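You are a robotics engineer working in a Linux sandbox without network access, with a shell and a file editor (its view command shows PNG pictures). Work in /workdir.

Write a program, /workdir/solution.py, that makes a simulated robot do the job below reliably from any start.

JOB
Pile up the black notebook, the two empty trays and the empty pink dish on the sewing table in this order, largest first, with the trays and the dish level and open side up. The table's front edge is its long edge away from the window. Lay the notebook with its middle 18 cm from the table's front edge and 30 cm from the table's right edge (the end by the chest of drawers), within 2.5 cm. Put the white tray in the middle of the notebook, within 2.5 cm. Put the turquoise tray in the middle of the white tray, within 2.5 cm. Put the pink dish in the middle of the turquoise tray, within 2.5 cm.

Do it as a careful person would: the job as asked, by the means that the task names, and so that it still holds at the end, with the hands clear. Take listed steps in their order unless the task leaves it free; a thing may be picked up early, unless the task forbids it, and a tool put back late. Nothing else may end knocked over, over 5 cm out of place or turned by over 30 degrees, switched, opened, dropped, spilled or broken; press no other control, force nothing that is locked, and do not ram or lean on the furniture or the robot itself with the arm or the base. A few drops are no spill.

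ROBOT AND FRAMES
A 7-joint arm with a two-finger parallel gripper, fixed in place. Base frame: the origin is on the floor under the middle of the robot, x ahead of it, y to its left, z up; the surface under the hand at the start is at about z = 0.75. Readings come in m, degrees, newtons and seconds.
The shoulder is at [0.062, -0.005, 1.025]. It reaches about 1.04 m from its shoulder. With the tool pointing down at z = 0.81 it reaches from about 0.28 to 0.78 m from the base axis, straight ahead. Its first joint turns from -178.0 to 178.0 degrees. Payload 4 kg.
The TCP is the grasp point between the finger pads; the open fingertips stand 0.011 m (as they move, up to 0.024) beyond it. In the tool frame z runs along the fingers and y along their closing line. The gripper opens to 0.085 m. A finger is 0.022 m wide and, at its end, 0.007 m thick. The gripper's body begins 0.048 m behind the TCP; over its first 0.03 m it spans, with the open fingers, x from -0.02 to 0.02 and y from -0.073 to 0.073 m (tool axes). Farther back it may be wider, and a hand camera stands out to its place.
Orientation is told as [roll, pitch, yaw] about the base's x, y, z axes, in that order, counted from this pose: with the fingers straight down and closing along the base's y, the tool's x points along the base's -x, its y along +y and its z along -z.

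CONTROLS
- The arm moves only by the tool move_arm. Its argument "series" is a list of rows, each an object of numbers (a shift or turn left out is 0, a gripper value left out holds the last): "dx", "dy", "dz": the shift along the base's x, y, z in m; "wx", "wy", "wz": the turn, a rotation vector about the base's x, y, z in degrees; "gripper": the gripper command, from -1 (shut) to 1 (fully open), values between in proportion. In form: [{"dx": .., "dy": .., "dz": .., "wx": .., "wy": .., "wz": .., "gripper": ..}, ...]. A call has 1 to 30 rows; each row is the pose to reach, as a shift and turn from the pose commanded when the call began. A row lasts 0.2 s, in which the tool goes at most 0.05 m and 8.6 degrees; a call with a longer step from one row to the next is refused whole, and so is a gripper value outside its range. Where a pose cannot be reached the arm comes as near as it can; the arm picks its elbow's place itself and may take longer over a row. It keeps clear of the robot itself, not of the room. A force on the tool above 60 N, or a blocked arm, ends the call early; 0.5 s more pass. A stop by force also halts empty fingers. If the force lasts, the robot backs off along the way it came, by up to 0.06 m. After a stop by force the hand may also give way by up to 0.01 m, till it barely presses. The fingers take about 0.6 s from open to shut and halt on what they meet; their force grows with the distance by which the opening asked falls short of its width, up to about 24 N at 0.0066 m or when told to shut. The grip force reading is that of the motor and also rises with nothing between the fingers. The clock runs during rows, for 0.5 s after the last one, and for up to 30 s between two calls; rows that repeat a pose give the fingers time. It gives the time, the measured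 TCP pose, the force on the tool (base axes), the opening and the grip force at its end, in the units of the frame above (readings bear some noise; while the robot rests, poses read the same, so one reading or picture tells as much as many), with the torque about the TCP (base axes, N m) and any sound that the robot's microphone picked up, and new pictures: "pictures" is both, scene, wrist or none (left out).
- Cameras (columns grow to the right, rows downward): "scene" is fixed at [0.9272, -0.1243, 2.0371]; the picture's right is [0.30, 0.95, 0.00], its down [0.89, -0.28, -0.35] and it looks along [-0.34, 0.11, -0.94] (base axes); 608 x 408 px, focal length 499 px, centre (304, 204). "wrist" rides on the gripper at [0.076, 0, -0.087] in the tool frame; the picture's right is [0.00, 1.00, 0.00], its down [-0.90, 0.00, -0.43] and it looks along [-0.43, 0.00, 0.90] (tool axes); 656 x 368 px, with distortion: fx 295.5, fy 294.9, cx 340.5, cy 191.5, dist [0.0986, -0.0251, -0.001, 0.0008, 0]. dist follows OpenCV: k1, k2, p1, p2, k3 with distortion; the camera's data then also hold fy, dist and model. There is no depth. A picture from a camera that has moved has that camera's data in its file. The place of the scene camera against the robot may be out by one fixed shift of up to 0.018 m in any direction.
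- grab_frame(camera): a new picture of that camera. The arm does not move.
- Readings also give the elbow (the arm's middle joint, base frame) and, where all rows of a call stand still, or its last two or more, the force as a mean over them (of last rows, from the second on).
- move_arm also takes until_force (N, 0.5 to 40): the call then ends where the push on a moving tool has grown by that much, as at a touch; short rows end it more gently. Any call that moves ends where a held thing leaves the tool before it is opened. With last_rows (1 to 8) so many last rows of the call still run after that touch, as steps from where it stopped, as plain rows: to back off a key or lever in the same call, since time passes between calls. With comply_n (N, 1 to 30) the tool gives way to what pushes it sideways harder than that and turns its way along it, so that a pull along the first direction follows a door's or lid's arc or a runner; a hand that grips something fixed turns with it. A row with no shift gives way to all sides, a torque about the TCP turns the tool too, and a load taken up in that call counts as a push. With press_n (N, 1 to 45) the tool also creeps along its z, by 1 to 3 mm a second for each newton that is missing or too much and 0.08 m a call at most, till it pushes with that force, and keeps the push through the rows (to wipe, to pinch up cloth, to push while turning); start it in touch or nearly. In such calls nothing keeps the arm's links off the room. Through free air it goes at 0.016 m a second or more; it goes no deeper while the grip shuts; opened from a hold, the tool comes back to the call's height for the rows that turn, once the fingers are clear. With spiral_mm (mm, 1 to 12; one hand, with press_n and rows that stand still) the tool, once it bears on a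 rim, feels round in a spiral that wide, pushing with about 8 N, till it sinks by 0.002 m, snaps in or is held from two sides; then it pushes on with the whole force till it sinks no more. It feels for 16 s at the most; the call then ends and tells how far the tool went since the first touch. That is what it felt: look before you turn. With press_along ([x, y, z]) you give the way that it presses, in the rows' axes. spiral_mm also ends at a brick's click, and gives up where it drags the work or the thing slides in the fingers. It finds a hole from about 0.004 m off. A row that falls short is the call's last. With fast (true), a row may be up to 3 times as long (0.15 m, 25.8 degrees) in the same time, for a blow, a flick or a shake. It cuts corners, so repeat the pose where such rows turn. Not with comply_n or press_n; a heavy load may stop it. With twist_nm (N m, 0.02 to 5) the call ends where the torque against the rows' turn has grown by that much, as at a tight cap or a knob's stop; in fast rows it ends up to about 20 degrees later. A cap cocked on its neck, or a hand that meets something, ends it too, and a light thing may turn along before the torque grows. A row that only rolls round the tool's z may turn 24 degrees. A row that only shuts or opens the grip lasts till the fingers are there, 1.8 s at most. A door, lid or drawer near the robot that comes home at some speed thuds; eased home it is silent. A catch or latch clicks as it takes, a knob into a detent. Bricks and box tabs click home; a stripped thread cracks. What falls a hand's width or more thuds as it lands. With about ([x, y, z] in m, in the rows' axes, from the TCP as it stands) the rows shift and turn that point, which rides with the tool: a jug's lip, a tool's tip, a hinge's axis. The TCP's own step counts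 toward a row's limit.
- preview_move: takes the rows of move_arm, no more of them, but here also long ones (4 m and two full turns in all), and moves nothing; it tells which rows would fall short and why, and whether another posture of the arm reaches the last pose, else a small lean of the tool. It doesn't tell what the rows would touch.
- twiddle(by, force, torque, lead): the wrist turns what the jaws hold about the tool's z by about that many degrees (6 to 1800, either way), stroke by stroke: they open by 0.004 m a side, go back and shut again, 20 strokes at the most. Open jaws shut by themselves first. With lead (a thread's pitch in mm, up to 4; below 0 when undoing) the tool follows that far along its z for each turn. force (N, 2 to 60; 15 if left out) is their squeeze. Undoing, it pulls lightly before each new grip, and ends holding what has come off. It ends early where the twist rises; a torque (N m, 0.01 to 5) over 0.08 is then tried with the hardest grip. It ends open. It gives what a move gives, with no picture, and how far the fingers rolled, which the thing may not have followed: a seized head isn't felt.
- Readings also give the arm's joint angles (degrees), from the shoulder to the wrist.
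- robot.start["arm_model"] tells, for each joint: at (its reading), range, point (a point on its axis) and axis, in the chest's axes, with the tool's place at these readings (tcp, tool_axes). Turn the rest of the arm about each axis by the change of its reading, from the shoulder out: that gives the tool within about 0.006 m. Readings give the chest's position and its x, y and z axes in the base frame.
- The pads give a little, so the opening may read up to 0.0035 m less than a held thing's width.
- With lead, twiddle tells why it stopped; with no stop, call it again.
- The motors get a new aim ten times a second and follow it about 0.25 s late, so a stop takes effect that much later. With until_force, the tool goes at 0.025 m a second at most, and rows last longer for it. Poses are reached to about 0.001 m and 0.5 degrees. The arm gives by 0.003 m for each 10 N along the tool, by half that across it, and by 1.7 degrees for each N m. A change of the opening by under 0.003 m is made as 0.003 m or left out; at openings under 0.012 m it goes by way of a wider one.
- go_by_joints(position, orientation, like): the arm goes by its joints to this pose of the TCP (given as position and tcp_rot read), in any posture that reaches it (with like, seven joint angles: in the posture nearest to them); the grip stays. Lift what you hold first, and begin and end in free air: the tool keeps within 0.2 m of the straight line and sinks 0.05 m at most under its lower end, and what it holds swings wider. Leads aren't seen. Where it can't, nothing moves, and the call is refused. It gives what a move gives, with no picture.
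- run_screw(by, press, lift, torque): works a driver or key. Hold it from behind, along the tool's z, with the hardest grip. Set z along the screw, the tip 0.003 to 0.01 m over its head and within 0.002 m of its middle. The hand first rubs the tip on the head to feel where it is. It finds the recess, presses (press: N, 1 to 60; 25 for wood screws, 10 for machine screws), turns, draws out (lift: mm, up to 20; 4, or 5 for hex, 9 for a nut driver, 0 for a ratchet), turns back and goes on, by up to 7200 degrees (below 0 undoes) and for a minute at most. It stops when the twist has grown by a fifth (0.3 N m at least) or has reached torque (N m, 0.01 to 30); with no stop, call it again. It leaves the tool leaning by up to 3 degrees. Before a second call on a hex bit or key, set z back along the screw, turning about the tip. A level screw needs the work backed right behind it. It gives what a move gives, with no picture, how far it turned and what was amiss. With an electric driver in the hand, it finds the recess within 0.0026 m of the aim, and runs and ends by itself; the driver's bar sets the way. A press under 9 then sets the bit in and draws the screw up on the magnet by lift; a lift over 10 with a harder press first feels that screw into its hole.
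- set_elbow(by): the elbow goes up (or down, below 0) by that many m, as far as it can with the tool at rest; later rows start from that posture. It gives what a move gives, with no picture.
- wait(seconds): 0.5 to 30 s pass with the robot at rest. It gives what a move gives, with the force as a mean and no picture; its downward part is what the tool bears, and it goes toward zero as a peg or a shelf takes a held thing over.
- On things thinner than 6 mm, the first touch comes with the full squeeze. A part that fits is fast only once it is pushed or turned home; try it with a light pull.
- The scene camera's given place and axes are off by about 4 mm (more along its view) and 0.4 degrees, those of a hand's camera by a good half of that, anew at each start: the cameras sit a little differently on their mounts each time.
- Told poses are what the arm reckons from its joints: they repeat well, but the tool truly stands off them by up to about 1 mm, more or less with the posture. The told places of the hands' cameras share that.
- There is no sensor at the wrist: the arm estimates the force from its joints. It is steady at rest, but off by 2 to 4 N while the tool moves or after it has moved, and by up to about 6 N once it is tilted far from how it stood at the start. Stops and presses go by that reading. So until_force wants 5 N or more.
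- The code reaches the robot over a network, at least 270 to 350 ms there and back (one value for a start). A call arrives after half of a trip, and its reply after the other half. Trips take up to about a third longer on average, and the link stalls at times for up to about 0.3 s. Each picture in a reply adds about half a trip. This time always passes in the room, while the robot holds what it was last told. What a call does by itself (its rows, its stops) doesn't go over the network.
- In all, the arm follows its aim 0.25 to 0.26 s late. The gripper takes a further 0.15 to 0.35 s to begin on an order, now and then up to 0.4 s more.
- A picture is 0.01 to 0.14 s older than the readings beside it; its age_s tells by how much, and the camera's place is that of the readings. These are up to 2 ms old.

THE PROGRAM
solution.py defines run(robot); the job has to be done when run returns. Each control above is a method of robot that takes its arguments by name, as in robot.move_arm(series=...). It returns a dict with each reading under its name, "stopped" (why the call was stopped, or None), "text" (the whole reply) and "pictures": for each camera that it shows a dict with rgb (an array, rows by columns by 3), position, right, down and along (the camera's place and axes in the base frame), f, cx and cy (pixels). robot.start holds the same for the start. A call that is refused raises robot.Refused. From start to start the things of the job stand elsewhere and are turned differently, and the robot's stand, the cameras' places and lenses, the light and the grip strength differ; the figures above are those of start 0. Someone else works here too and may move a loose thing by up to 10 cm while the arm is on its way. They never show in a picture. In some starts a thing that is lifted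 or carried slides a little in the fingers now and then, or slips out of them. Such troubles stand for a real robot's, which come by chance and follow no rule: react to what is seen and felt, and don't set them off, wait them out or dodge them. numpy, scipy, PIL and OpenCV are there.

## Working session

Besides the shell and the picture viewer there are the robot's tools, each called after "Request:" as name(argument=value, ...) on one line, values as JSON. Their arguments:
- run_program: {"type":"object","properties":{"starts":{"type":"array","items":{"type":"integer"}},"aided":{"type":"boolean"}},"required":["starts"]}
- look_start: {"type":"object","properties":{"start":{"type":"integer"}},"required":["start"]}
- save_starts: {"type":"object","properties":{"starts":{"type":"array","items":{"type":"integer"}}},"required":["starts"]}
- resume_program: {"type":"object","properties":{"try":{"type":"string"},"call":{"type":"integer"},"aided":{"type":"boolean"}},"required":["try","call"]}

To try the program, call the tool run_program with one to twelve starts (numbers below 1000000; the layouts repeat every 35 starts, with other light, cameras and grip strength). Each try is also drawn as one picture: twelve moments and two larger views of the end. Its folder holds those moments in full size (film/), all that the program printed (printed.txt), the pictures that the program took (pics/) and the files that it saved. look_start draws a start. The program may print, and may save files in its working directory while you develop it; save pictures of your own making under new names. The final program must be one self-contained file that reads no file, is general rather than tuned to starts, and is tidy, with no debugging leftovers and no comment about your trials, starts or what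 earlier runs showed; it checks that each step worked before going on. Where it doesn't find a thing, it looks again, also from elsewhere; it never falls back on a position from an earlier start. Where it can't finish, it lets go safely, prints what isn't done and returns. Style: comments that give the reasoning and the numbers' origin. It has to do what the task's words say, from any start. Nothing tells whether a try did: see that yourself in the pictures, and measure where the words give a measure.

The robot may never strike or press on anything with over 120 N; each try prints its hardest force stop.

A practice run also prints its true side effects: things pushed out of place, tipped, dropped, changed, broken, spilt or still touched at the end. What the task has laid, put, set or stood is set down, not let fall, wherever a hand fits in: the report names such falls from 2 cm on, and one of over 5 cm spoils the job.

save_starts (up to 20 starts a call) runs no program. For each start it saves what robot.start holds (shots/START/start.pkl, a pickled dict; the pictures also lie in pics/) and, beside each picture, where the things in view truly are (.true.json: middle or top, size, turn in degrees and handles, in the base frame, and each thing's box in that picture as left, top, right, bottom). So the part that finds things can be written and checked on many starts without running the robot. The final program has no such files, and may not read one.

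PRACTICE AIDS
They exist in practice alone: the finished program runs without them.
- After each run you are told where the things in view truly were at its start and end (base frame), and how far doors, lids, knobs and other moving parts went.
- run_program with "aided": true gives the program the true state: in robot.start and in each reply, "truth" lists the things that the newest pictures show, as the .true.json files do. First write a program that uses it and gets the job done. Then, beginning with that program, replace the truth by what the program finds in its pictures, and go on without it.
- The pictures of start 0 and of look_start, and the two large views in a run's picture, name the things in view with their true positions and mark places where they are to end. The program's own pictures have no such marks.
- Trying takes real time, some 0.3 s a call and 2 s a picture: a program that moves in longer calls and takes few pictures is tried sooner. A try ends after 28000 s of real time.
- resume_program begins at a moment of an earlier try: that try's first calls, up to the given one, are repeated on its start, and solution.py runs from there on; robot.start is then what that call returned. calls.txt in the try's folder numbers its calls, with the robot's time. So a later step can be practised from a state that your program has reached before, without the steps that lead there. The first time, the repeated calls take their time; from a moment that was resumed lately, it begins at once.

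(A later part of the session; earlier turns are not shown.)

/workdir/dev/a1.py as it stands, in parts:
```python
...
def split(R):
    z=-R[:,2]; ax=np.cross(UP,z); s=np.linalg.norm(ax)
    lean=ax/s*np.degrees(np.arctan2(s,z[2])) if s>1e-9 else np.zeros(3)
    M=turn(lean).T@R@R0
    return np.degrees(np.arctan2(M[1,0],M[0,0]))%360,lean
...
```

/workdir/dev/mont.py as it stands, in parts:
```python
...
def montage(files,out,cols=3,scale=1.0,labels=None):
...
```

Request:
run_program(starts=[0,1,6,12,13,29], aided=true)

```text
start 0: the program ran to its end; ended at 171 s after 143 calls; force stops 0; side effects: none; picture: runs/006_start0/film.png
truly, at the start (base frame, m): notebook middle [0.406, 0.187, 0.756], turned -90.0 degrees; front of the sewing table top [0.405, 0.55, 0.75], turned -90.0 degrees; clip tray middle [0.806, -0.074, 0.759], turned -90.0 degrees; bobbin tray middle [0.561, -0.219, 0.758], turned -90.0 degrees; clip tray top [0.806, -0.074, 0.753], turned -90.0 degrees; button dish middle [0.427, -0.216, 0.762], turned -90.0 degrees; stitch length dial middle [0.665, 0.289, 0.9], turned to 60.0 degrees (shut 0.0, open 120.0); stitch dial middle [0.683, 0.289, 0.984], turned to 0.0 degrees (shut 0.0, open 120.0); bobbin winder switch middle [0.731, 0.269, 1.047], slid to 0.0 (shut 0.0, open 0.007); bobbin winder spindle middle [0.742, 0.268, 1.05], turned to 0.0 degrees (shut 0.0, open 360.0); sewing machine middle [0.707, 0.437, 0.92], turned -90.0 degrees; handwheel middle [0.75, 0.207, 0.984], turned to 0.0 degrees (shut 0.0, open 360.0); power switch middle [0.7, 0.216, 0.796], turned to 24.0 degrees (shut 0.0, open 24.0); tailor's chalk middle [0.581, 0.13, 0.753], turned -90.0 degrees; spool of thread middle [0.768,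 0.338, 1.066], turned -90.0 degrees; accessory drawer middle [0.636, 0.533, 0.778], slid to 0.0 (shut 0.0, open 0.056)
truly, at the end (base frame, m): notebook middle [0.457, -0.011, 0.756], turned -88.0 degrees; front of the sewing table top [0.405, 0.55, 0.75], turned -90.0 degrees; clip tray middle [0.457, -0.004, 0.772], turned 2.0 degrees; bobbin tray middle [0.458, -0.011, 0.775], turned 2.0 degrees; clip tray top [0.457, -0.004, 0.766], turned 2.0 degrees; button dish middle [0.458, -0.011, 0.795], turned -178.0 degrees; tailor's chalk middle [0.581, 0.13, 0.753], turned -90.0 degrees; power switch middle [0.7, 0.216, 0.796], turned to 24.0 degrees (shut 0.0, open 24.0); stitch length dial middle [0.665, 0.289, 0.9], turned to 60.0 degrees (shut 0.0, open 120.0); handwheel middle [0.75, 0.207, 0.984], turned to 0.0 degrees (shut 0.0, open 360.0); stitch dial middle [0.683, 0.289, 0.984], turned to 0.0 degrees (shut 0.0, open 120.0); bobbin winder switch middle [0.731, 0.269, 1.047], slid to 0.0 (shut 0.0, open 0.007); bobbin winder spindle middle [0.742, 0.268, 1.05], turned to 0.0 degrees (shut 0.0, open 360.0)
truly, parts that move: stitch length dial turns from 0 (shut) to 120 (open) degrees: 60 at the start, 60 to 60 on the way, 60 at the end; stitch dial turns from 0 (shut) to 120 (open) degrees: 0 at the start, 0 to 0 on the way, 0 at the end; bobbin winder switch slides from 0 (shut) to 7 (open) mm: 0 at the start, 0 to 0 on the way, 0 at the end; bobbin winder spindle turns from 0 (shut) to 360 (open) degrees: 0 at the start, 0 to 0 on the way, 0 at the end; handwheel turns from 0 (shut) to 360 (open) degrees: 0 at the start, 0 to 0 on the way, 0 at the end; power switch turns from 0 (shut) to 24 (open) degrees: 24 at the start, 24 to 24 on the way, 24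 at the end; accessory drawer slides from 0 (shut) to 56 (open) mm: 0 at the start, 0 to 0 on the way, 0 at the end
458, -0.011, 0.775], 2.0, 0, [0.767, 0.783], [1.0, 40.0, 112.0]), ([0.457, -0.004, 0.772], 2.0, 0, [0.763, 0.781], [0.0, 33.0, 115.0])]
  grasp button dish 0 [ 0.427 -0.167  0.782] 180.0 (1, 0, np.float64(0.05245411489150602), np.float64(0.36518015378679364))
  grasp button dish 0 [ 0.427 -0.167  0.782] 180.0 (1, 0, np.float64(0.05245411489150602), np.float64(0.36518015378679364))
but_at t141 [0.4273, -0.1678, 0.7824] [0.1, 0.2, 179.9] 0.0201 0.2 [([0.427, -0.216, 0.762], -90.0, 0, [0.75, 0.774], [-0.0, 48.0, 20.0])]
but_shut t144 [0.4274, -0.1678, 0.7826] [0.1, 0.2, 179.9] 0.0027 19.2 [([0.427, -0.217, 0.762], -90.0, 0, [0.75, 0.774], [-0.0, 49.0, 21.0])]
but_held t147 [0.4275, -0.1679, 0.826] [0.1, 0.2, 179.9] 0.0027 19.5 [([0.427, -0.216, 0.805], -90.0, 0, [0.793, 0.817], [-0.0, 48.0, 21.0])]
but_mid t149 [0.4663, -0.0886, 0.8253] [0.1, 0.1, 179.9] 0.0027 18.8 [([0.466, -0.137, 0.805], -90.0, 0, [0.793, 0.817], [-0.0, 48.0, 20.0])]
but_hover t155 [0.5067, -0.0101, 0.8258] [-0.1, 0.1, 92.0] 0.0027 19.5 [([0.458, -0.011, 0.806], -178.0, 0, [0.793, 0.818], [-1.0, 49.0, 20.0]), ([0.458, -0.011, 0.775], 2.0, 0, [0.767, 0.783], [-1.0, 49.0, 51.0])]
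but_hover2 t157 [0.5062, -0.0102, 0.8232] [-0.1, 0.1, 92.1] 0.0027 18.9 [([0.458, -0.011, 0.802], -178.0, 0, [0.79, 0.815], [-1.0, 48.0, 21.0]), ([0.458, -0.011, 0.775], 2.0, 0, [0.767, 0.783], [-1.0, 48.0, 48.0])]
   STOP t160.4 [0.5067, -0.0099, 0.8156] [-1.8, 0.0, 2.6] 0.0027 stopped in row 5: the force on the tool changed by as much as was aske
but_down t160 [0.5067, -0.0099, 0.8156] [-0.1, 0.2, 92.1] 0.0027 18.6 [([0.459, -0.011, 0.795], -178.0, 0, [0.783, 0.807], [-1.0, 48.0, 21.0]), ([0.458, -0.011, 0.775], 2.0, 0, [0.767, 0.783], [-1.0, 49.0, 41.0])]
but_off t165 [0.5059, -0.0097, 0.8453] [-0.1, 0.2, 92.0] 0.012 0.1 [([0.458, -0.011, 0.795], -178.0, 0, [0.783, 0.807], [-1.0, 48.0, 50.0]), ([0.458, -0.011, 0.775], 2.0, 0, [0.767, 0.783], [-1.0, 48.0, 70.0])]
but_done t167 [0.5058, -0.0099, 0.9053] [-0.2, 0.2, 92.0] 0.0201 0.1 [([0.458, -0.011, 0.795], -178.0, 0, [0.783, 0.807], [-1.0, 48.0, 110.0]), ([0.458, -0.011, 0.775], 2.0, 0, [0.767, 0.783], [-1.0, 48.0, 130.0])]
end t170 [0.4603, -0.0101, 0.9299] [0.1, 0.1, 89.8] 0.0849 0.0 [([0.457, -0.011, 0.756], -88.0, 0, [0.75, 0.763], [1.0, 3.0, 174.0]), ([0.457, -0.004, 0.772], 2.0, 0, [0.763, 0.781], [-6.0, 3.0, 158.0]), ([0.458, -0.011, 0.775], 2.0, 0, [0.767, 0.783], [1.0, 2.0, 155.0]), ([0.458, -0.011, 0.795], -178.0, 0, [0.783, 0.807], [1.0, 2.0, 135.0])]

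start 1: the program ran to its end; ended at 188 s after 167 calls; force stops 0; side effects: none; picture: runs/006_start1/film.png
truly, at the start (base frame, m): notebook middle [0.52, 0.313, 0.756], turned -90.0 degrees; front of the sewing table top [0.455, 0.55, 0.75], turned -90.0 degrees; clip tray middle [0.736, 0.068, 0.759], turned -90.0 degrees; bobbin tray middle [0.678, -0.176, 0.758], turned -90.0 degrees; clip tray top [0.736, 0.068, 0.753], turned -90.0 degrees; button dish middle [0.515, -0.199, 0.762], turned -90.0 degrees; stitch dial middle [0.733, 0.289, 0.984], turned to 0.0 degrees (shut 0.0, open 120.0); stitch length dial middle [0.715, 0.289, 0.9], turned to 60.0 degrees (shut 0.0, open 120.0); tailor's chalk middle [0.631, 0.13, 0.753], turned -90.0 degrees; bobbin winder switch middle [0.781, 0.269, 1.047], slid to 0.0 (shut 0.0, open 0.007); handwheel middle [0.8, 0.207, 0.984], turned to 0.0 degrees (shut 0.0, open 360.0); power switch middle [0.75, 0.216, 0.796], turned to 24.0 degrees (shut 0.0, open 24.0); sewing machine middle [0.757, 0.437, 0.92], turned -90.0 degrees
truly, at the end (base frame, m): notebook middle [0.505, -0.012, 0.756], turned -90.0 degrees; front of the sewing table top [0.455, 0.55, 0.75], turned -90.0 degrees; clip tray middle [0.506, -0.017, 0.772], turned 0.0 degrees; bobbin tray middle [0.506, -0.012, 0.775], turned 0.0 degrees; clip tray top [0.506, -0.017, 0.766], turned 0.0 degrees; button dish middle [0.506, -0.011, 0.795], turned -180.0 degrees; tailor's chalk middle [0.631, 0.13, 0.753], turned -90.0 degrees; power switch middle [0.75, 0.216, 0.796], turned to 24.0 degrees (shut 0.0, open 24.0); stitch length dial middle [0.715, 0.289, 0.9], turned to 60.0 degrees (shut 0.0, open 120.0); handwheel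 middle [0.8, 0.207, 0.984], turned to 0.0 degrees (shut 0.0, open 360.0); stitch dial middle [0.733, 0.289, 0.984], turned to 0.0 degrees (shut 0.0, open 120.0); bobbin winder switch middle [0.781, 0.269, 1.047], slid to 0.0 (shut 0.0, open 0.007)
truly, parts that move: stitch dial turns from 0 (shut) to 120 (open) degrees: 0 at the start, 0 to 0 on the way, 0 at the end; stitch length dial turns from 0 (shut) to 120 (open) degrees: 60 at the start, 60 to 60 on the way, 60 at the end; bobbin winder switch slides from 0 (shut) to 7 (open) mm: 0 at the start, 0 to 0 on the way, 0 at the end; handwheel turns from 0 (shut) to 360 (open) degrees: 0 at the start, 0 to 0 on the way, 0 at the end; power switch turns from 0 (shut) to 24 (open) degrees: 24 at the start, 24 to 24 on the way, 24 at the end; accessory drawer slides from 0 (shut) to 56 (open) mm: 0 at the start, 0 to 0 on the way, 0 at the end
0.506, -0.012, 0.775], 0.0, 0, [0.767, 0.783], [1.0, -41.0, 114.0]), ([0.506, -0.017, 0.772], 0.0, 0, [0.763, 0.781], [1.0, -36.0, 117.0])]
  grasp button dish 0 [ 0.515 -0.151  0.782] 180.0 (1, 0, np.float64(0.03600000000000003), np.float64(0.2805009496149391))
  grasp button dish 0 [ 0.515 -0.151  0.782] 180.0 (1, 0, np.float64(0.03600000000000003), np.float64(0.2805009496149391))
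but_at t158 [0.5153, -0.1505, 0.7817] [0.1, -0.1, 180.0] 0.0201 0.1 [([0.515, -0.199, 0.762], -90.0, 0, [0.75, 0.774], [-0.0, 48.0, 20.0])]
but_shut t160 [0.5154, -0.1507, 0.7818] [0.1, -0.1, 180.0] 0.0027 20.8 [([0.515, -0.199, 0.762], -90.0, 0, [0.75, 0.774], [-0.0, 48.0, 20.0])]
but_held t163 [0.515, -0.1506, 0.8249] [0.0, -0.1, 180.0] 0.0027 21.3 [([0.514, -0.199, 0.805], -90.0, 0, [0.793, 0.817], [-1.0, 48.0, 20.0])]
but_mid t166 [0.5353, -0.0825, 0.8244] [0.2, -0.1, 179.9] 0.0027 20.6 [([0.535, -0.13, 0.805], -90.0, 0, [0.793, 0.817], [-0.0, 47.0, 20.0])]
but_hover t172 [0.554, -0.0125, 0.8248] [-0.4, -0.1, 90.3] 0.0027 21.1 [([0.506, -0.013, 0.801], -180.0, 1, [0.788, 0.814], [0.0, 48.0, 23.0]), ([0.506, -0.012, 0.775], 0.0, 0, [0.767, 0.783], [-1.0, 48.0, 49.0])]
but_hover2 t174 [0.5537, -0.0113, 0.822] [-0.4, -0.1, 90.4] 0.0027 20.6 [([0.505, -0.012, 0.798], -180.0, 1, [0.785, 0.81], [0.0, 49.0, 24.0]), ([0.506, -0.012, 0.775], 0.0, 0, [0.767, 0.783], [0.0, 48.0, 47.0])]
   STOP t176.7 [0.5542, -0.0114, 0.8186] [-0.3, -0.2, 1.1] 0.0027 stopped in row 4: the force on the tool changed by as much as was aske
but_down t177 [0.5542, -0.0114, 0.8186] [-0.3, -0.1, 90.4] 0.0027 21.1 [([0.506, -0.011, 0.795], -180.0, 0, [0.783, 0.807], [-1.0, 48.0, 23.0]), ([0.506, -0.012, 0.775], 0.0, 0, [0.767, 0.783], [0.0, 48.0, 43.0])]
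but_off t181 [0.5539, -0.0113, 0.849] [-0.4, -0.1, 89.9] 0.0121 0.0 [([0.506, -0.011, 0.795], -180.0, 0, [0.783, 0.807], [-0.0, 48.0, 54.0]), ([0.506, -0.012, 0.775], 0.0, 0, [0.767, 0.783], [1.0, 48.0, 74.0])]
but_done t184 [0.5537, -0.011, 0.9086] [-0.4, -0.1, 89.9] 0.0201 0.0 [([0.506, -0.011, 0.795], -180.0, 0, [0.783, 0.807], [0.0, 48.0, 113.0]), ([0.506, -0.012, 0.775], 0.0, 0, [0.767, 0.783], [1.0, 49.0, 133.0])]
end t186 [0.5098, -0.0101, 0.9294] [0.2, 0.2, 90.2] 0.0848 0.2 [([0.505, -0.012, 0.756], -90.0, 0, [0.75, 0.763], [1.0, 4.0, 173.0]), ([0.506, -0.017, 0.772], 0.0, 0, [0.763, 0.781], [6.0, 3.0, 157.0]), ([0.506, -0.012, 0.775], 0.0, 0, [0.767, 0.783], [1.0, 3.0, 154.0]), ([0.506, -0.011, 0.795], -180.0, 0, [0.783, 0.807], [0.0, 3.0, 134.0])]

start 6: the program ran to its end; ended at 205 s after 191 calls; force stops 0; side effects: none; picture: runs/006_start6/film.png
truly, at the start (base frame, m): notebook middle [0.486, 0.34, 0.756], turned -90.0 degrees; front of the sewing table top [0.455, 0.5, 0.75], turned -90.0 degrees; clip tray middle [0.861, -0.172, 0.759], turned -90.0 degrees; bobbin tray middle [0.689, -0.08, 0.758], turned -90.0 degrees; clip tray top [0.861, -0.172, 0.753], turned -90.0 degrees; button dish middle [0.395, -0.272, 0.762], turned -90.0 degrees; tailor's chalk middle [0.631, 0.08, 0.753], turned -90.0 degrees; handwheel middle [0.8, 0.157, 0.984], turned to 0.0 degrees (shut 0.0, open 360.0); stitch dial middle [0.733, 0.239, 0.984], turned to 0.0 degrees (shut 0.0, open 120.0); stitch length dial middle [0.715, 0.239, 0.9], turned to 60.0 degrees (shut 0.0, open 120.0); bobbin winder switch middle [0.781, 0.219, 1.047], slid to 0.0 (shut 0.0, open 0.007); bobbin winder spindle middle [0.792, 0.218, 1.05], turned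 to 0.0 degrees (shut 0.0, open 360.0)
truly, at the end (base frame, m): notebook middle [0.506, -0.062, 0.756], turned -90.0 degrees; front of the sewing table top [0.455, 0.5, 0.75], turned -90.0 degrees; clip tray middle [0.506, -0.061, 0.772], turned 0.0 degrees; bobbin tray middle [0.506, -0.057, 0.775], turned 0.0 degrees; clip tray top [0.506, -0.061, 0.766], turned 0.0 degrees; button dish middle [0.506, -0.056, 0.795], turned 180.0 degrees; tailor's chalk middle [0.631, 0.08, 0.753], turned -90.0 degrees; stitch length dial middle [0.715, 0.239, 0.9], turned to 60.0 degrees (shut 0.0, open 120.0); handwheel middle [0.8, 0.157, 0.984], turned to 0.0 degrees (shut 0.0, open 360.0); stitch dial middle [0.733, 0.239, 0.984], turned to 0.0 degrees (shut 0.0, open 120.0); bobbin winder switch middle [0.781, 0.219, 1.047], slid to 0.0 (shut 0.0, open 0.007); bobbin winder spindle middle [0.792, 0.218, 1.05], turned to 0.0 degrees (shut 0.0, open 360.0)
truly, parts that move: handwheel turns from 0 (shut) to 360 (open) degrees: 0 at the start, 0 to 0 on the way, 0 at the end; stitch dial turns from 0 (shut) to 120 (open) degrees: 0 at the start, 0 to 0 on the way, 0 at the end; stitch length dial turns from 0 (shut) to 120 (open) degrees: 60 at the start, 60 to 60 on the way, 60 at the end; bobbin winder switch slides from 0 (shut) to 7 (open) mm: 0 at the start, 0 to 0 on the way, 0 at the end; bobbin winder spindle turns from 0 (shut) to 360 (open) degrees: 0 at the start, 0 to 0 on the way, 0 at the end; speed slider slides from 0 (shut) to 42 (open) mm: 0 at the start, 0 to 0 on the way, 0 at the end; power switch turns from 0 (shut) to 24 (open) degrees: 24 at the start, 24 to 24 on the way, 24 at the end; accessory drawer slides from 0 (shut) to 56 (open) mm: 0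 at the start, 0 to 0 on the way, 0 at the end
[([0.505, -0.057, 0.775], 0.0, 0, [0.767, 0.783], [-1.0, -43.0, 119.0]), ([0.506, -0.061, 0.772], 0.0, 0, [0.763, 0.781], [-0.0, -39.0, 122.0])]
  grasp button dish 0 [ 0.395 -0.224  0.782] 180.0 (1, 0, np.float64(0.05900000000000004), np.float64(0.49245652896020004))
  grasp button dish 0 [ 0.395 -0.224  0.782] 180.0 (1, 0, np.float64(0.05900000000000004), np.float64(0.49245652896020004))
but_at t176 [0.3947, -0.2236, 0.7817] [-0.1, 0.2, 179.7] 0.0199 0.0 [([0.395, -0.272, 0.762], -90.0, 0, [0.75, 0.774], [0.0, 48.0, 20.0])]
but_shut t178 [0.3948, -0.2236, 0.7815] [-0.3, 0.0, 179.8] 0.0029 38.0 [([0.395, -0.272, 0.762], -90.0, 0, [0.75, 0.774], [0.0, 49.0, 19.0])]
but_held t181 [0.3949, -0.2236, 0.8242] [-0.4, 0.0, 179.7] 0.0029 37.6 [([0.395, -0.272, 0.805], -90.0, 0, [0.793, 0.817], [0.0, 49.0, 19.0])]
but_mid t184 [0.4745, -0.1394, 0.8246] [-0.3, 0.0, 179.8] 0.0029 38.2 [([0.474, -0.188, 0.805], -90.0, 0, [0.792, 0.817], [-0.0, 49.0, 19.0])]
but_hover t190 [0.553, -0.0576, 0.8244] [-0.2, 0.1, 89.5] 0.0029 37.4 [([0.504, -0.058, 0.805], 180.0, 0, [0.792, 0.817], [1.0, 49.0, 19.0]), ([0.505, -0.057, 0.775], 0.0, 0, [0.767, 0.783], [-0.0, 48.0, 49.0])]
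but_hover2 t192 [0.5545, -0.0565, 0.8209] [-0.2, 0.1, 89.6] 0.0029 37.5 [([0.506, -0.056, 0.802], 180.0, 0, [0.789, 0.814], [-0.0, 49.0, 19.0]), ([0.505, -0.057, 0.775], 0.0, 0, [0.767, 0.783], [1.0, 50.0, 46.0])]
   STOP t194.6 [0.5541, -0.0562, 0.8146] [0.4, 0.9, 2.4] 0.0029 stopped in row 5: the force on the tool changed by as much as was aske
but_down t195 [0.5541, -0.0562, 0.8146] [-0.2, 0.1, 89.6] 0.0029 37.4 [([0.506, -0.056, 0.795], 180.0, 0, [0.783, 0.807], [0.0, 48.0, 19.0]), ([0.506, -0.057, 0.775], 0.0, 0, [0.767, 0.783], [1.0, 48.0, 39.0])]
but_off t199 [0.5539, -0.0567, 0.8441] [-0.2, 0.1, 89.6] 0.012 0.1 [([0.506, -0.056, 0.795], 180.0, 0, [0.783, 0.807], [-0.0, 48.0, 49.0]), ([0.506, -0.057, 0.775], 0.0, 0, [0.767, 0.783], [1.0, 48.0, 69.0])]
but_done t201 [0.5533, -0.0565, 0.9044] [-0.4, 0.1, 89.6] 0.0199 0.0 [([0.506, -0.056, 0.795], 180.0, 0, [0.783, 0.807], [-0.0, 48.0, 109.0]), ([0.506, -0.057, 0.775], 0.0, 0, [0.767, 0.783], [1.0, 48.0, 129.0])]
end t204 [0.5106, -0.0599, 0.9298] [-0.2, 0.0, 90.2] 0.0852 0.0 [([0.506, -0.062, 0.756], -90.0, 0, [0.75, 0.763], [2.0, 5.0, 174.0]), ([0.506, -0.061, 0.772], 0.0, 0, [0.763, 0.781], [1.0, 5.0, 158.0]), ([0.506, -0.057, 0.775], 0.0, 0, [0.767, 0.783], [-3.0, 5.0, 155.0]), ([0.506, -0.056, 0.795], 180.0, 0, [0.783, 0.807], [-4.0, 5.0, 135.0])]

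start 12: the program ran to its end; ended at 146 s after 143 calls; force stops 0; side effects: none; picture: runs/006_start12/film.png
truly, at the start (base frame, m): notebook middle [0.35, 0.372, 0.756], turned -90.0 degrees; front of the sewing table top [0.355, 0.6, 0.75], turned -90.0 degrees; clip tray middle [0.753, -0.027, 0.759], turned -90.0 degrees; bobbin tray middle [0.633, -0.087, 0.758], turned -90.0 degrees; clip tray top [0.753, -0.027, 0.753], turned -90.0 degrees; button dish middle [0.471, -0.16, 0.762], turned -90.0 degrees
truly, at the end (base frame, m): notebook middle [0.406, 0.038, 0.756], turned -89.0 degrees; front of the sewing table top [0.355, 0.6, 0.75], turned -90.0 degrees; clip tray middle [0.407, 0.031, 0.772], turned -179.0 degrees; bobbin tray middle [0.407, 0.038, 0.775], turned 1.0 degrees; clip tray top [0.407, 0.031, 0.766], turned -179.0 degrees; button dish middle [0.408, 0.038, 0.795], turned -179.0 degrees; tailor's chalk middle [0.531, 0.18, 0.753], turned -90.0 degrees; power switch middle [0.65, 0.266, 0.796], turned to 24.0 degrees (shut 0.0, open 24.0); stitch length dial middle [0.615, 0.339, 0.9], turned to 60.0 degrees (shut 0.0, open 120.0); handwheel middle [0.7, 0.257, 0.984], turned to 0.0 degrees (shut 0.0, open 360.0); stitch dial middle [0.633, 0.339, 0.984], turned to 0.0 degrees (shut 0.0, open 120.0); bobbin winder switch middle [0.681, 0.319, 1.047], slid to 0.0 (shut 0.0, open 0.007); bobbin winder spindle middle [0.692, 0.318, 1.05], turned to 0.0 degrees (shut 0.0, open 360.0)
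truly, parts that move: bobbin winder switch slides from 0 (shut) to 7 (open) mm: 0 at the start, 0 to 0 on the way, 0 at the end; stitch dial turns from 0 (shut) to 120 (open) degrees: 0 at the start, 0 to 0 on the way, 0 at the end; bobbin winder spindle turns from 0 (shut) to 360 (open) degrees: 0 at the start, 0 to 0 on the way, 0 at the end; handwheel turns from 0 (shut) to 360 (open) degrees: 0 at the start, 0 to 0 on the way, 0 at the end; stitch length dial turns from 0 (shut) to 120 (open) degrees: 60 at the start, 60 to 60 on the way, 60 at the end; speed slider slides from 0 (shut) to 42 (open) mm: 0 at the start, 0 to 0 on the way, 0 at the end; power switch turns from 0 (shut) to 24 (open) degrees: 24 at the start, 24 to 24 on the way, 24 at the end; accessory drawer slides from 0 (shut) to 56 (open) mm: 0 at the start, 0 to 0 on the way, 0 at the end
0.2, 0.3, -179.6] 0.02 0.1 [([0.407, 0.038, 0.775], 1.0, 0, [0.767, 0.783], [-0.0, -40.0, 112.0]), ([0.407, 0.031, 0.772], -179.0, 0, [0.763, 0.781], [-0.0, -33.0, 115.0])]
  grasp button dish 0 [ 0.471 -0.112  0.782] 180.0 (1, 0, np.float64(0.047906015588146736), np.float64(0.2303634193023206))
  grasp button dish 0 [ 0.471 -0.112  0.782] 180.0 (1, 0, np.float64(0.047906015588146736), np.float64(0.2303634193023206))
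but_at t119 [0.4706, -0.1118, 0.7818] [0.1, 0.2, 179.9] 0.02 0.1 [([0.471, -0.16, 0.762], -90.0, 0, [0.75, 0.774], [0.0, 48.0, 20.0])]
but_shut t121 [0.4707, -0.112, 0.7821] [0.1, 0.2, 179.9] 0.0029 27.2 [([0.471, -0.161, 0.762], -90.0, 0, [0.75, 0.774], [0.0, 49.0, 20.0])]
but_held t124 [0.4706, -0.112, 0.8252] [0.1, 0.2, 179.9] 0.0029 26.8 [([0.471, -0.161, 0.805], -90.0, 0, [0.793, 0.817], [0.0, 49.0, 20.0])]
but_mid t126 [0.4638, -0.0363, 0.8259] [0.2, 0.2, 179.9] 0.0029 27.2 [([0.464, -0.085, 0.805], -90.0, 0, [0.793, 0.817], [0.0, 49.0, 21.0])]
but_hover t132 [0.4559, 0.0386, 0.8249] [-0.2, -0.1, 91.0] 0.0029 27.3 [([0.407, 0.038, 0.804], -179.0, 0, [0.791, 0.817], [-0.0, 49.0, 21.0]), ([0.407, 0.038, 0.775], 1.0, 0, [0.767, 0.783], [-0.0, 49.0, 50.0])]
but_hover2 t133 [0.4559, 0.0388, 0.8213] [-0.1, -0.1, 90.8] 0.0029 27.0 [([0.407, 0.038, 0.801], -179.0, 0, [0.788, 0.813], [0.0, 49.0, 20.0]), ([0.407, 0.038, 0.775], 1.0, 0, [0.767, 0.783], [0.0, 49.0, 46.0])]
   STOP t136.0 [0.456, 0.039, 0.8153] [-0.1, 1.1, 0.7] 0.0029 stopped in row 5: the force on the tool changed by as much as was aske
but_down t136 [0.456, 0.039, 0.8153] [-0.1, 0.0, 90.8] 0.0029 27.0 [([0.408, 0.038, 0.795], -179.0, 0, [0.783, 0.807], [0.0, 48.0, 20.0]), ([0.407, 0.038, 0.775], 1.0, 0, [0.767, 0.783], [0.0, 49.0, 40.0])]
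but_off t140 [0.4559, 0.0387, 0.8451] [-0.1, 0.0, 90.8] 0.0119 0.0 [([0.408, 0.038, 0.795], -179.0, 0, [0.783, 0.807], [0.0, 48.0, 50.0]), ([0.407, 0.038, 0.775], 1.0, 0, [0.767, 0.783], [0.0, 49.0, 70.0])]
but_done t142 [0.4559, 0.0388, 0.9052] [-0.1, 0.0, 90.8] 0.02 0.1 [([0.408, 0.038, 0.795], -179.0, 0, [0.783, 0.807], [0.0, 48.0, 110.0]), ([0.407, 0.038, 0.775], 1.0, 0, [0.767, 0.783], [0.0, 49.0, 130.0])]
end t145 [0.4102, 0.0398, 0.9298] [0.2, 0.1, 90.0] 0.0847 0.1 [([0.406, 0.038, 0.756], -89.0, 0, [0.75, 0.763], [1.0, 4.0, 174.0]), ([0.407, 0.031, 0.772], -179.0, 0, [0.763, 0.781], [9.0, 3.0, 158.0]), ([0.407, 0.038, 0.775], 1.0, 0, [0.767, 0.783], [2.0, 3.0, 155.0]), ([0.408, 0.038, 0.795], -179.0, 0, [0.783, 0.807], [2.0, 2.0, 135.0])]

start 13: the program ran to its end; ended at 170 s after 145 calls; force stops 0; side effects: none; picture: runs/006_start13/film.png
truly, at the start (base frame, m): notebook middle [0.535, 0.365, 0.756], turned -90.0 degrees; front of the sewing table top [0.455, 0.55, 0.75], turned -90.0 degrees; clip tray middle [0.88, -0.102, 0.759], turned -90.0 degrees; bobbin tray middle [0.676, -0.103, 0.758], turned -90.0 degrees; clip tray top [0.88, -0.102, 0.753], turned -90.0 degrees; button dish middle [0.467, -0.2, 0.762], turned -90.0 degrees; tailor's chalk middle [0.631, 0.13, 0.753], turned -90.0 degrees; stitch dial middle [0.733, 0.289, 0.984], turned to 0.0 degrees (shut 0.0, open 120.0); stitch length dial middle [0.715, 0.289, 0.9], turned to 60.0 degrees (shut 0.0, open 120.0); bobbin winder switch middle [0.781, 0.269, 1.047], slid to 0.0 (shut 0.0, open 0.007); handwheel middle [0.8, 0.207, 0.984], turned to 0.0 degrees (shut 0.0, open 360.0); bobbin winder spindle middle [0.792, 0.268, 1.05], turned to 0.0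 degrees (shut 0.0, open 360.0); power switch middle [0.75, 0.216, 0.796], turned to 24.0 degrees (shut 0.0, open 24.0)
truly, at the end (base frame, m): notebook middle [0.506, -0.012, 0.756], turned -90.0 degrees; front of the sewing table top [0.455, 0.55, 0.75], turned -90.0 degrees; clip tray middle [0.506, -0.006, 0.772], turned 0.0 degrees; bobbin tray middle [0.506, -0.012, 0.775], turned 0.0 degrees; clip tray top [0.506, -0.006, 0.766], turned 0.0 degrees; button dish middle [0.506, -0.012, 0.795], turned -180.0 degrees; tailor's chalk middle [0.631, 0.13, 0.753], turned -90.0 degrees; power switch middle [0.75, 0.216, 0.796], turned to 24.0 degrees (shut 0.0, open 24.0); stitch length dial middle [0.715, 0.289, 0.9], turned to 60.0 degrees (shut 0.0, open 120.0); handwheel middle [0.8, 0.207, 0.984], turned to 0.0 degrees (shut 0.0, open 360.0); stitch dial middle [0.733, 0.289, 0.984], turned to 0.0 degrees (shut 0.0, open 120.0); bobbin winder switch middle [0.781, 0.269, 1.047], slid to 0.0 (shut 0.0, open 0.007); bobbin winder spindle middle [0.792, 0.268, 1.05], turned to 0.0 degrees (shut 0.0, open 360.0)
truly, parts that move: stitch dial turns from 0 (shut) to 120 (open) degrees: 0 at the start, 0 to 0 on the way, 0 at the end; stitch length dial turns from 0 (shut) to 120 (open) degrees: 60 at the start, 60 to 60 on the way, 60 at the end; bobbin winder switch slides from 0 (shut) to 7 (open) mm: 0 at the start, 0 to 0 on the way, 0 at the end; handwheel turns from 0 (shut) to 360 (open) degrees: 0 at the start, 0 to 0 on the way, 0 at the end; bobbin winder spindle turns from 0 (shut) to 360 (open) degrees: 0 at the start, 0 to 0 on the way, 0 at the end; power switch turns from 0 (shut) to 24 (open) degrees: 24 at the start, 24 to 24 on the way, 24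 at the end; accessory drawer slides from 0 (shut) to 56 (open) mm: 0 at the start, 0 to 0 on the way, 0 at the end; bobbin cover catch slides from 0 (shut) to 4 (open) mm: -0 at the start, -0 to -0 on the way, -0 at the end
79.7] 0.02 0.0 [([0.506, -0.012, 0.775], 0.0, 0, [0.767, 0.783], [-0.0, 40.0, 113.0]), ([0.506, -0.006, 0.772], 0.0, 0, [0.763, 0.781], [-0.0, 34.0, 116.0])]
  grasp button dish 0 [ 0.467 -0.152  0.782] 180.0 (1, 0, np.float64(0.03700000000000003), np.float64(0.3085794121836416))
  grasp button dish 0 [ 0.467 -0.152  0.782] 180.0 (1, 0, np.float64(0.03700000000000003), np.float64(0.3085794121836416))
but_at t140 [0.4674, -0.1526, 0.7826] [0.0, -0.1, 179.9] 0.02 0.0 [([0.467, -0.2, 0.762], -90.0, 0, [0.75, 0.774], [-0.0, 47.0, 21.0])]
but_shut t143 [0.4672, -0.1528, 0.7827] [0.0, 0.0, 179.9] 0.0027 20.1 [([0.467, -0.201, 0.762], -90.0, 0, [0.75, 0.774], [-0.0, 48.0, 21.0])]
but_held t146 [0.4669, -0.152, 0.8257] [0.0, 0.0, 179.8] 0.0027 19.7 [([0.467, -0.2, 0.805], -90.0, 0, [0.793, 0.817], [0.0, 48.0, 21.0])]
but_mid t149 [0.5108, -0.0824, 0.8253] [0.3, -0.1, 179.9] 0.0027 19.9 [([0.511, -0.131, 0.805], -90.0, 0, [0.793, 0.817], [0.0, 48.0, 21.0])]
but_hover t154 [0.5535, -0.0117, 0.8259] [-0.1, 0.0, 89.9] 0.0027 19.8 [([0.505, -0.012, 0.805], -180.0, 0, [0.793, 0.817], [0.0, 49.0, 21.0]), ([0.506, -0.012, 0.775], 0.0, 0, [0.767, 0.783], [0.0, 48.0, 51.0])]
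but_hover2 t156 [0.5554, -0.0119, 0.8236] [-0.1, 0.0, 90.0] 0.0027 20.1 [([0.506, -0.012, 0.802], -180.0, 0, [0.79, 0.815], [0.0, 49.0, 22.0]), ([0.506, -0.012, 0.775], 0.0, 0, [0.767, 0.783], [0.0, 49.0, 49.0])]
   STOP t159.4 [0.5544, -0.0114, 0.8155] [0.4, -1.6, -0.2] 0.0027 stopped in row 5: the force on the tool changed by as much as was aske
but_down t159 [0.5544, -0.0114, 0.8155] [-0.1, 0.0, 90.0] 0.0027 20.0 [([0.506, -0.012, 0.795], -180.0, 0, [0.783, 0.807], [1.0, 48.0, 20.0]), ([0.506, -0.012, 0.775], 0.0, 0, [0.767, 0.783], [1.0, 48.0, 40.0])]
but_off t164 [0.5546, -0.0119, 0.8457] [-0.1, 0.0, 90.0] 0.012 0.2 [([0.506, -0.012, 0.795], -180.0, 0, [0.783, 0.807], [0.0, 49.0, 51.0]), ([0.506, -0.012, 0.775], 0.0, 0, [0.767, 0.783], [0.0, 49.0, 71.0])]
but_done t166 [0.555, -0.0112, 0.906] [-0.2, 0.0, 90.0] 0.02 0.0 [([0.506, -0.012, 0.795], -180.0, 0, [0.783, 0.807], [1.0, 49.0, 111.0]), ([0.506, -0.012, 0.775], 0.0, 0, [0.767, 0.783], [1.0, 49.0, 131.0])]
end t169 [0.5098, -0.0106, 0.93] [0.1, -0.1, 90.0] 0.0848 0.1 [([0.506, -0.012, 0.756], -90.0, 0, [0.75, 0.763], [2.0, 3.0, 174.0]), ([0.506, -0.006, 0.772], 0.0, 0, [0.763, 0.781], [-4.0, 4.0, 158.0]), ([0.506, -0.012, 0.775], 0.0, 0, [0.767, 0.783], [2.0, 4.0, 155.0]), ([0.506, -0.012, 0.795], -180.0, 0, [0.783, 0.807], [2.0, 4.0, 135.0])]

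start 29: the program ran to its end; ended at 165 s after 143 calls; force stops 0; side effects: none; picture: runs/006_start29/film.png
truly, at the start (base frame, m): notebook middle [0.423, 0.392, 0.756], turned -90.0 degrees; front of the sewing table top [0.405, 0.6, 0.75], turned -90.0 degrees; clip tray middle [0.812, -0.012, 0.759], turned -90.0 degrees; bobbin tray middle [0.694, -0.041, 0.758], turned -90.0 degrees; clip tray top [0.812, -0.012, 0.753], turned -90.0 degrees; button dish middle [0.448, -0.132, 0.762], turned -90.0 degrees
truly, at the end (base frame, m): notebook middle [0.457, 0.037, 0.756], turned -90.0 degrees; front of the sewing table top [0.405, 0.6, 0.75], turned -90.0 degrees; clip tray middle [0.457, 0.029, 0.772], turned 180.0 degrees; bobbin tray middle [0.457, 0.036, 0.775], turned 0.0 degrees; clip tray top [0.457, 0.029, 0.766], turned 180.0 degrees; button dish middle [0.458, 0.035, 0.795], turned -180.0 degrees; tailor's chalk middle [0.581, 0.18, 0.753], turned -90.0 degrees; stitch length dial middle [0.665, 0.339, 0.9], turned to 60.0 degrees (shut 0.0, open 120.0); handwheel middle [0.75, 0.257, 0.984], turned to 0.0 degrees (shut 0.0, open 360.0); stitch dial middle [0.683, 0.339, 0.984], turned to 0.0 degrees (shut 0.0, open 120.0); bobbin winder switch middle [0.731, 0.319, 1.047], slid to 0.0 (shut 0.0, open 0.007); bobbin winder spindle middle [0.742, 0.318, 1.05], turned to 0.0 degrees (shut 0.0, open 360.0)
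truly, parts that move: stitch dial turns from 0 (shut) to 120 (open) degrees: 0 at the start, 0 to 0 on the way, 0 at the end; bobbin winder switch slides from 0 (shut) to 7 (open) mm: 0 at the start, 0 to 0 on the way, 0 at the end; bobbin winder spindle turns from 0 (shut) to 360 (open) degrees: 0 at the start, 0 to 0 on the way, 0 at the end; handwheel turns from 0 (shut) to 360 (open) degrees: 0 at the start, 0 to 0 on the way, 0 at the end; stitch length dial turns from 0 (shut) to 120 (open) degrees: 60 at the start, 60 to 60 on the way, 60 at the end; power switch turns from 0 (shut) to 24 (open) degrees: 24 at the start, 24 to 24 on the way, 24 at the end; accessory drawer slides from 0 (shut) to 56 (open) mm: 0 at the start, 0 to 0 on the way, 0 at the end; bobbin cover catch slides from 0 (shut) to 4 (open) mm: -0 at the start, -0 to -0 on the way, -0 at the end
9.7] 0.02 0.0 [([0.457, 0.036, 0.775], 0.0, 0, [0.767, 0.783], [1.0, -40.0, 111.0]), ([0.456, 0.029, 0.772], 180.0, 0, [0.763, 0.781], [-0.0, -33.0, 114.0])]
  grasp button dish 0 [ 0.448 -0.084  0.782] 180.0 (1, 0, np.float64(0.018000000000000002), np.float64(0.18322851377110536))
  grasp button dish 0 [ 0.448 -0.084  0.782] 180.0 (1, 0, np.float64(0.018000000000000002), np.float64(0.18322851377110536))
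but_at t134 [0.4479, -0.0835, 0.7825] [0.3, -0.1, -179.9] 0.02 0.0 [([0.448, -0.132, 0.762], -90.0, 0, [0.75, 0.774], [0.0, 48.0, 21.0])]
but_shut t136 [0.4479, -0.0835, 0.7824] [0.3, -0.1, -179.9] 0.0028 37.0 [([0.448, -0.131, 0.762], -90.0, 0, [0.75, 0.774], [0.0, 47.0, 21.0])]
but_held t139 [0.4482, -0.0831, 0.8259] [0.3, -0.1, -179.9] 0.0028 37.1 [([0.449, -0.131, 0.805], -90.0, 0, [0.793, 0.817], [1.0, 48.0, 21.0])]
but_mid t142 [0.4767, -0.0228, 0.8255] [0.3, -0.1, -179.9] 0.0028 36.7 [([0.477, -0.071, 0.805], -90.0, 0, [0.793, 0.817], [0.0, 48.0, 21.0])]
but_hover t148 [0.5046, 0.0369, 0.8253] [0.0, -0.1, 90.5] 0.0028 36.9 [([0.456, 0.037, 0.805], -179.0, 0, [0.793, 0.817], [-0.0, 49.0, 20.0]), ([0.457, 0.036, 0.775], 0.0, 0, [0.767, 0.783], [1.0, 48.0, 50.0])]
but_hover2 t150 [0.5055, 0.0352, 0.8227] [0.0, -0.1, 90.5] 0.0028 36.7 [([0.457, 0.035, 0.802], -179.0, 0, [0.79, 0.815], [-0.0, 48.0, 21.0]), ([0.457, 0.036, 0.775], 0.0, 0, [0.767, 0.783], [-1.0, 48.0, 48.0])]
   STOP t153.2 [0.5056, 0.0354, 0.8151] [0.2, -1.9, 1.0] 0.0028 stopped in row 5: the force on the tool changed by as much as was aske
but_down t153 [0.5056, 0.0354, 0.8151] [0.0, 0.0, 90.5] 0.0028 36.8 [([0.458, 0.035, 0.795], -179.0, 0, [0.783, 0.807], [-0.0, 48.0, 20.0]), ([0.457, 0.036, 0.775], 0.0, 0, [0.767, 0.783], [-1.0, 49.0, 40.0])]
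but_off t158 [0.5054, 0.0347, 0.844] [0.1, 0.0, 90.0] 0.012 0.1 [([0.458, 0.035, 0.795], -180.0, 0, [0.783, 0.807], [-0.0, 47.0, 49.0]), ([0.457, 0.036, 0.775], 0.0, 0, [0.767, 0.783], [-1.0, 48.0, 69.0])]
but_done t161 [0.5051, 0.0352, 0.9044] [0.0, 0.0, 90.0] 0.02 0.1 [([0.458, 0.035, 0.795], -180.0, 0, [0.783, 0.807], [0.0, 47.0, 109.0]), ([0.457, 0.036, 0.775], 0.0, 0, [0.767, 0.783], [-1.0, 48.0, 129.0])]
end t164 [0.4601, 0.0393, 0.9293] [0.0, 0.0, 90.1] 0.0852 0.1 [([0.457, 0.037, 0.756], -90.0, 0, [0.75, 0.763], [2.0, 3.0, 173.0]), ([0.457, 0.029, 0.772], 180.0, 0, [0.763, 0.781], [10.0, 3.0, 157.0]), ([0.457, 0.036, 0.775], 0.0, 0, [0.767, 0.783], [3.0, 3.0, 154.0]), ([0.458, 0.035, 0.795], -180.0, 0, [0.783, 0.807], [4.0, 2.0, 134.0])]
```

```bash
cd /workdir; for s in 0 1 6 12 13 29; do echo "== $s"; grep -E 'MOVED|miss|lost|STOP.*held|grasp clip' runs/006_start$s/printed.txt | sed 's/np.float64//g' | cut -c1-170 | uniq; done; echo; grep -E '^(cli|bob)_(shut|held|mid|hover|down|off)' runs/006_start{1,6}/printed.txt | sed 's/runs.006_start//; s/printed.txt//; s/\.0,/,/g; s/), (.*//' | cut -c1-170
```

```text
== 0
  grasp clip tray 0 [ 0.753 -0.074  0.78 ] 90.0 (1, 0, (0.13255659168822953), (0.9951995227392914))
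== 1
  grasp clip tray 0 [0.682 0.068 0.78 ] 90.0 (1, 0, (0.030696090956341668), (0.9950732134469961))
   STOP t108.2 [0.6343, -0.1761, 0.8234] [0.7, -0.7, -0.6] 0.0 stopped in row 1: the held thing left the tool; the commanded pose is 
bob_lost t113 [0.6339, -0.1762, 0.8741] [-0.1, -0.3, 89.7] 0.0201 0.0 [([0.677, -0.176, 0.758], -91.0, 0, [0.75, 0.766], [0.0, -43.0, 116.0])]
== 6
   STOP t41.2 [0.5087, -0.0612, 0.8333] [-0.9, 0.7, -0.1] 0.0852 stopped in row 3: the held thing left the tool; the commanded pose is 
  grasp clip tray 12 [ 0.803 -0.172  0.781] 90.0 (1, 12, (0.048500000000000015), (0.9780586930592072))
   STOP t60.6 [0.7332, -0.158, 0.8164] [1.2, -1.0, -0.3] 0.0 stopped in row 1: the held thing left the tool; the commanded pose is 
cli_lost t73 [0.5036, -0.1335, 0.8668] [-9.0, 0.4, -179.9] 0.0199 0.1 [([0.805, -0.16, 0.759], -90.0, 0, [0.75, 0.768], [301.0, 44.0, 104.0])]
  grasp clip tray 6.0 [ 0.751 -0.18   0.78 ] 90.0 (1, 2, (0.007999999999999993), (0.9724929204096407))
   STOP t89.8 [0.7514, -0.181, 0.8159] [-0.1, 0.8, -1.6] 0.0 stopped in row 4: the held thing left the tool; the commanded pose is 
cli_lost t92 [0.7514, -0.1803, 0.8667] [-2.2, 0.0, 90.0] 0.0199 0.0 [([0.804, -0.16, 0.759], -90.0, 0, [0.75, 0.768], [-20.0, -48.0, 110.0])]
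  grasp clip tray 6.0 [ 0.75 -0.18  0.78] 90.0 (1, 2, (0.007999999999999993), (0.9724225746692241))
== 12
  grasp clip tray 12 [ 0.753 -0.11   0.78 ] 180.0 (0, 0, (0.06299999999999997), (-0.14519136376809708))
== 13
  grasp clip tray 12 [ 0.822 -0.102  0.781] 90.0 (1, 12, (0.08049999999999995), (0.9924706405030448))
== 29
  grasp clip tray 22 [ 0.808 -0.096  0.782] 180.0 (0, 10, (0.06100000000000008), (-0.11680576515614749))

1/:cli_shut t65 [0.6823, 0.068, 0.7795] [0.1, 0.2, 90.0] 0.0027 20.9 [([0.736, 0.068, 0.759], -90, 0, [0.75, 0.768], [-0, -54, 20.0])]
1/:cli_held t68 [0.6823, 0.0678, 0.8148] [0.2, 0.2, 90.0] 0.0027 21.0 [([0.736, 0.068, 0.794], -90, 0, [0.785, 0.803], [-0, -54, 21.0])]
1/:cli_mid t71 [0.5944, 0.0012, 0.8151] [0, 0.2, 90.0] 0.0027 20.7 [([0.647, 0.001, 0.794], -90, 0, [0.784, 0.803], [0, -53, 21.0])]
1/:cli_hover t77 [0.5046, -0.0662, 0.8138] [-0.1, -0.2, -179.9] 0.0027 21.0 [([0.504, -0.013, 0.793], 0, 0, [0.784, 0.803], [-0, -53, 21.0]
1/:cli_hover2 t79 [0.5057, -0.065, 0.8116] [0, -0.2, -180.0] 0.0027 20.8 [([0.505, -0.011, 0.791], 0, 0, [0.781, 0.801], [-1, -54, 21.0]
1/:cli_down t83 [0.5057, -0.0653, 0.7923] [-0.1, 0, -179.9] 0.0027 20.2 [([0.506, -0.012, 0.772], 0, 0, [0.763, 0.781], [0, -53, 20.0]
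1/:cli_off t87 [0.5061, -0.0653, 0.8222] [0.4, 0.1, -180.0] 0.0121 0.0 [([0.506, -0.012, 0.772], 0, 0, [0.763, 0.781], [-0, -54, 50.0]
1/:bob_shut t104 [0.6343, -0.1758, 0.7804] [-0.1, -0.3, 89.7] 0.0027 21.0 [([0.678, -0.176, 0.758], -90, 0, [0.75, 0.766], [0, -44, 22.0])]
1/:bob_held t107 [0.6339, -0.1759, 0.8233] [-0.1, -0.3, 89.7] 0.0 20.7 [([0.677, -0.176, 0.758], -91, 0, [0.75, 0.766], [0, -43, 65.0])]
1/:bob_mid t108 [0.6343, -0.1761, 0.8234] [-0.1, -0.3, 89.7] 0.0 20.5 [([0.677, -0.176, 0.758], -91, 0, [0.75, 0.766], [0, -43, 65.0])]
1/:bob_hover t108 [0.6343, -0.1761, 0.8234] [-0.1, -0.3, 89.7] 0.0 20.5 [([0.677, -0.176, 0.758], -91, 0, [0.75, 0.766], [0, -43, 65.0]
1/:bob_shut t123 [0.6337, -0.1754, 0.7794] [-0.1, 0.1, 89.2] 0.0027 20.7 [([0.677, -0.177, 0.758], -91, 0, [0.75, 0.766], [1, -43, 21.0])]
1/:bob_held t126 [0.6339, -0.1751, 0.8232] [-0.1, 0.1, 89.2] 0.0027 21.4 [([0.677, -0.176, 0.801], -91, 0, [0.793, 0.809], [0, -43, 22.0])]
1/:bob_mid t129 [0.5698, -0.1135, 0.8237] [-0.2, 0.2, 89.2] 0.0027 21.6 [([0.613, -0.115, 0.801], -91, 0, [0.793, 0.809], [1, -43, 23.0])]
1/:bob_hover t135 [0.5062, -0.0508, 0.8218] [0, -0.3, -179.9] 0.0027 21.4 [([0.506, -0.007, 0.8], 0, 1, [0.791, 0.809], [-0, -44, 22.0]
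1/:bob_hover2 t137 [0.5056, -0.0525, 0.8191] [0, -0.3, 180.0] 0.0027 21.2 [([0.506, -0.009, 0.798], 0, 1, [0.789, 0.807], [1, -44, 21.0]
1/:bob_down t141 [0.5056, -0.052, 0.7993] [0, -0.3, -180.0] 0.0027 20.8 [([0.506, -0.008, 0.778], 0, 1, [0.769, 0.786], [1, -44, 21.0]
1/:bob_off t145 [0.5058, -0.0523, 0.8292] [0, -0.3, 180.0] 0.0121 0.1 [([0.506, -0.012, 0.775], 0, 0, [0.767, 0.783], [0, -40, 54.0]
6/:cli_shut t56 [0.8021, -0.1717, 0.7812] [-12.1, 0.3, 90.1] 0.0029 37.6 [([0.859, -0.172, 0.771], -90, 12, [0.75, 0.791], [0, -53, 22.0])]
6/:cli_held t61 [0.7332, -0.158, 0.8164] [-9.1, 0.1, 90.0] 0.0 34.2 [([0.805, -0.16, 0.759], -90, 0, [0.75, 0.768], [2, -62, 68.0])]
6/:cli_mid t64 [0.6185, -0.146, 0.8164] [-9.2, 0, 89.9] 0.0 34.2 [([0.805, -0.16, 0.759], -90, 0, [0.75, 0.768], [14, -175, 86.0])]
6/:cli_hover t70 [0.5045, -0.1338, 0.8163] [-9, 0.3, -179.8] 0.0 34.4 [([0.805, -0.16, 0.759], -90, 0, [0.75, 0.768], [300, 36, 54.0]
6/:cli_shut t87 [0.751, -0.1807, 0.7811] [-2, 0, 90.0] 0.0029 37.5 [([0.805, -0.16, 0.76], -90, 1, [0.75, 0.77], [-21, -53, 23.0])]
6/:cli_shut t103 [0.75, -0.1802, 0.7804] [-1.8, 0, 90.0] 0.0029 37.7 [([0.804, -0.16, 0.76], -90, 1, [0.75, 0.77], [-20, -53, 22.0])]
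6/:cli_held t109 [0.6475, -0.1562, 0.8148] [-0.1, 0.1, 90.3] 0.0029 37.6 [([0.701, -0.135, 0.793], -90, 0, [0.783, 0.802], [-21, -54, 22.0])]
6/:cli_mid t111 [0.5874, -0.136, 0.8151] [-0.1, 0.1, 90.3] 0.0029 37.9 [([0.641, -0.115, 0.793], -90, 0, [0.784, 0.803], [-21, -54, 22.0])]
6/:cli_hover t117 [0.5279, -0.1153, 0.8144] [0.2, 0, -179.8] 0.0029 37.6 [([0.508, -0.062, 0.792], 0, 1, [0.783, 0.802], [-20, -53, 22.0]
6/:cli_hover2 t119 [0.5262, -0.1147, 0.8116] [0.2, 0, -179.9] 0.0029 37.9 [([0.506, -0.061, 0.79], 0, 1, [0.78, 0.799], [-20, -54, 21.0]
6/:cli_down t123 [0.5266, -0.1149, 0.7935] [0.1, 0, -179.9] 0.0029 37.8 [([0.506, -0.062, 0.772], 0, 0, [0.763, 0.781], [-21, -53, 21.0]
6/:cli_off t127 [0.5261, -0.1155, 0.8234] [0.1, 0, -179.9] 0.012 0.1 [([0.506, -0.062, 0.772], 0, 0, [0.763, 0.781], [-20, -54, 51.0]
6/:bob_shut t143 [0.6453, -0.0803, 0.78] [0.1, 0, 89.9] 0.0029 37.1 [([0.689, -0.08, 0.758], -90, 0, [0.75, 0.766], [-0, -44, 22.0])]
6/:bob_held t146 [0.6455, -0.0801, 0.8238] [0, 0, 89.9] 0.0029 37.7 [([0.689, -0.08, 0.798], -90, 0, [0.79, 0.807], [-0, -43, 26.0])]
6/:bob_mid t148 [0.5753, -0.0911, 0.8231] [0.1, 0, 89.9] 0.0029 37.6 [([0.619, -0.091, 0.798], -90, 1, [0.789, 0.806], [-0, -44, 25.0])]
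6/:bob_hover t154 [0.5066, -0.1011, 0.8239] [0, 0.2, 179.8] 0.0029 37.6 [([0.507, -0.059, 0.793], 0, 4, [0.782, 0.804], [0, -42, 31.0]
6/:bob_hover2 t156 [0.505, -0.1003, 0.8202] [0, 0.2, 179.7] 0.0029 37.6 [([0.505, -0.057, 0.789], 0, 4, [0.778, 0.8], [-0, -43, 31.0]
6/:bob_down t160 [0.5052, -0.1008, 0.8031] [-0.1, 0.2, 179.7] 0.0029 38.0 [([0.505, -0.057, 0.775], 0, 0, [0.767, 0.783], [-1, -44, 28.0]
6/:bob_off t164 [0.5054, -0.1008, 0.8336] [0, 0.2, 179.7] 0.012 0.1 [([0.505, -0.057, 0.775], 0, 0, [0.767, 0.783], [-1, -44, 59.0]
```

```bash
cd /workdir; cat > dev/data.py <<'E'
import glob,pickle,cv2,numpy as np,os
def load(pat):
    out=[]
    for f in sorted(glob.glob(pat)):
        d=pickle.load(open(f,'rb')); d['file']=f; d['name']=f.split('/')[1].replace('start','')+':'+os.path.basename(f)[:-4]; out.append(d)
    return out
E
python3 - <<'E'
import sys; sys.path.insert(0,'dev')
from data import *; from mont import montage
D=[]
for s in (1,6,12,29):
    D+=load(f'runs/006_start{s}/00[123]_s?.pkl')
montage([d['pic']['rgb'][...,::-1].copy() for d in D],'dev/m1.png',3,0.9,[d['name'] for d in D])
E
```

```text
(no output)
```

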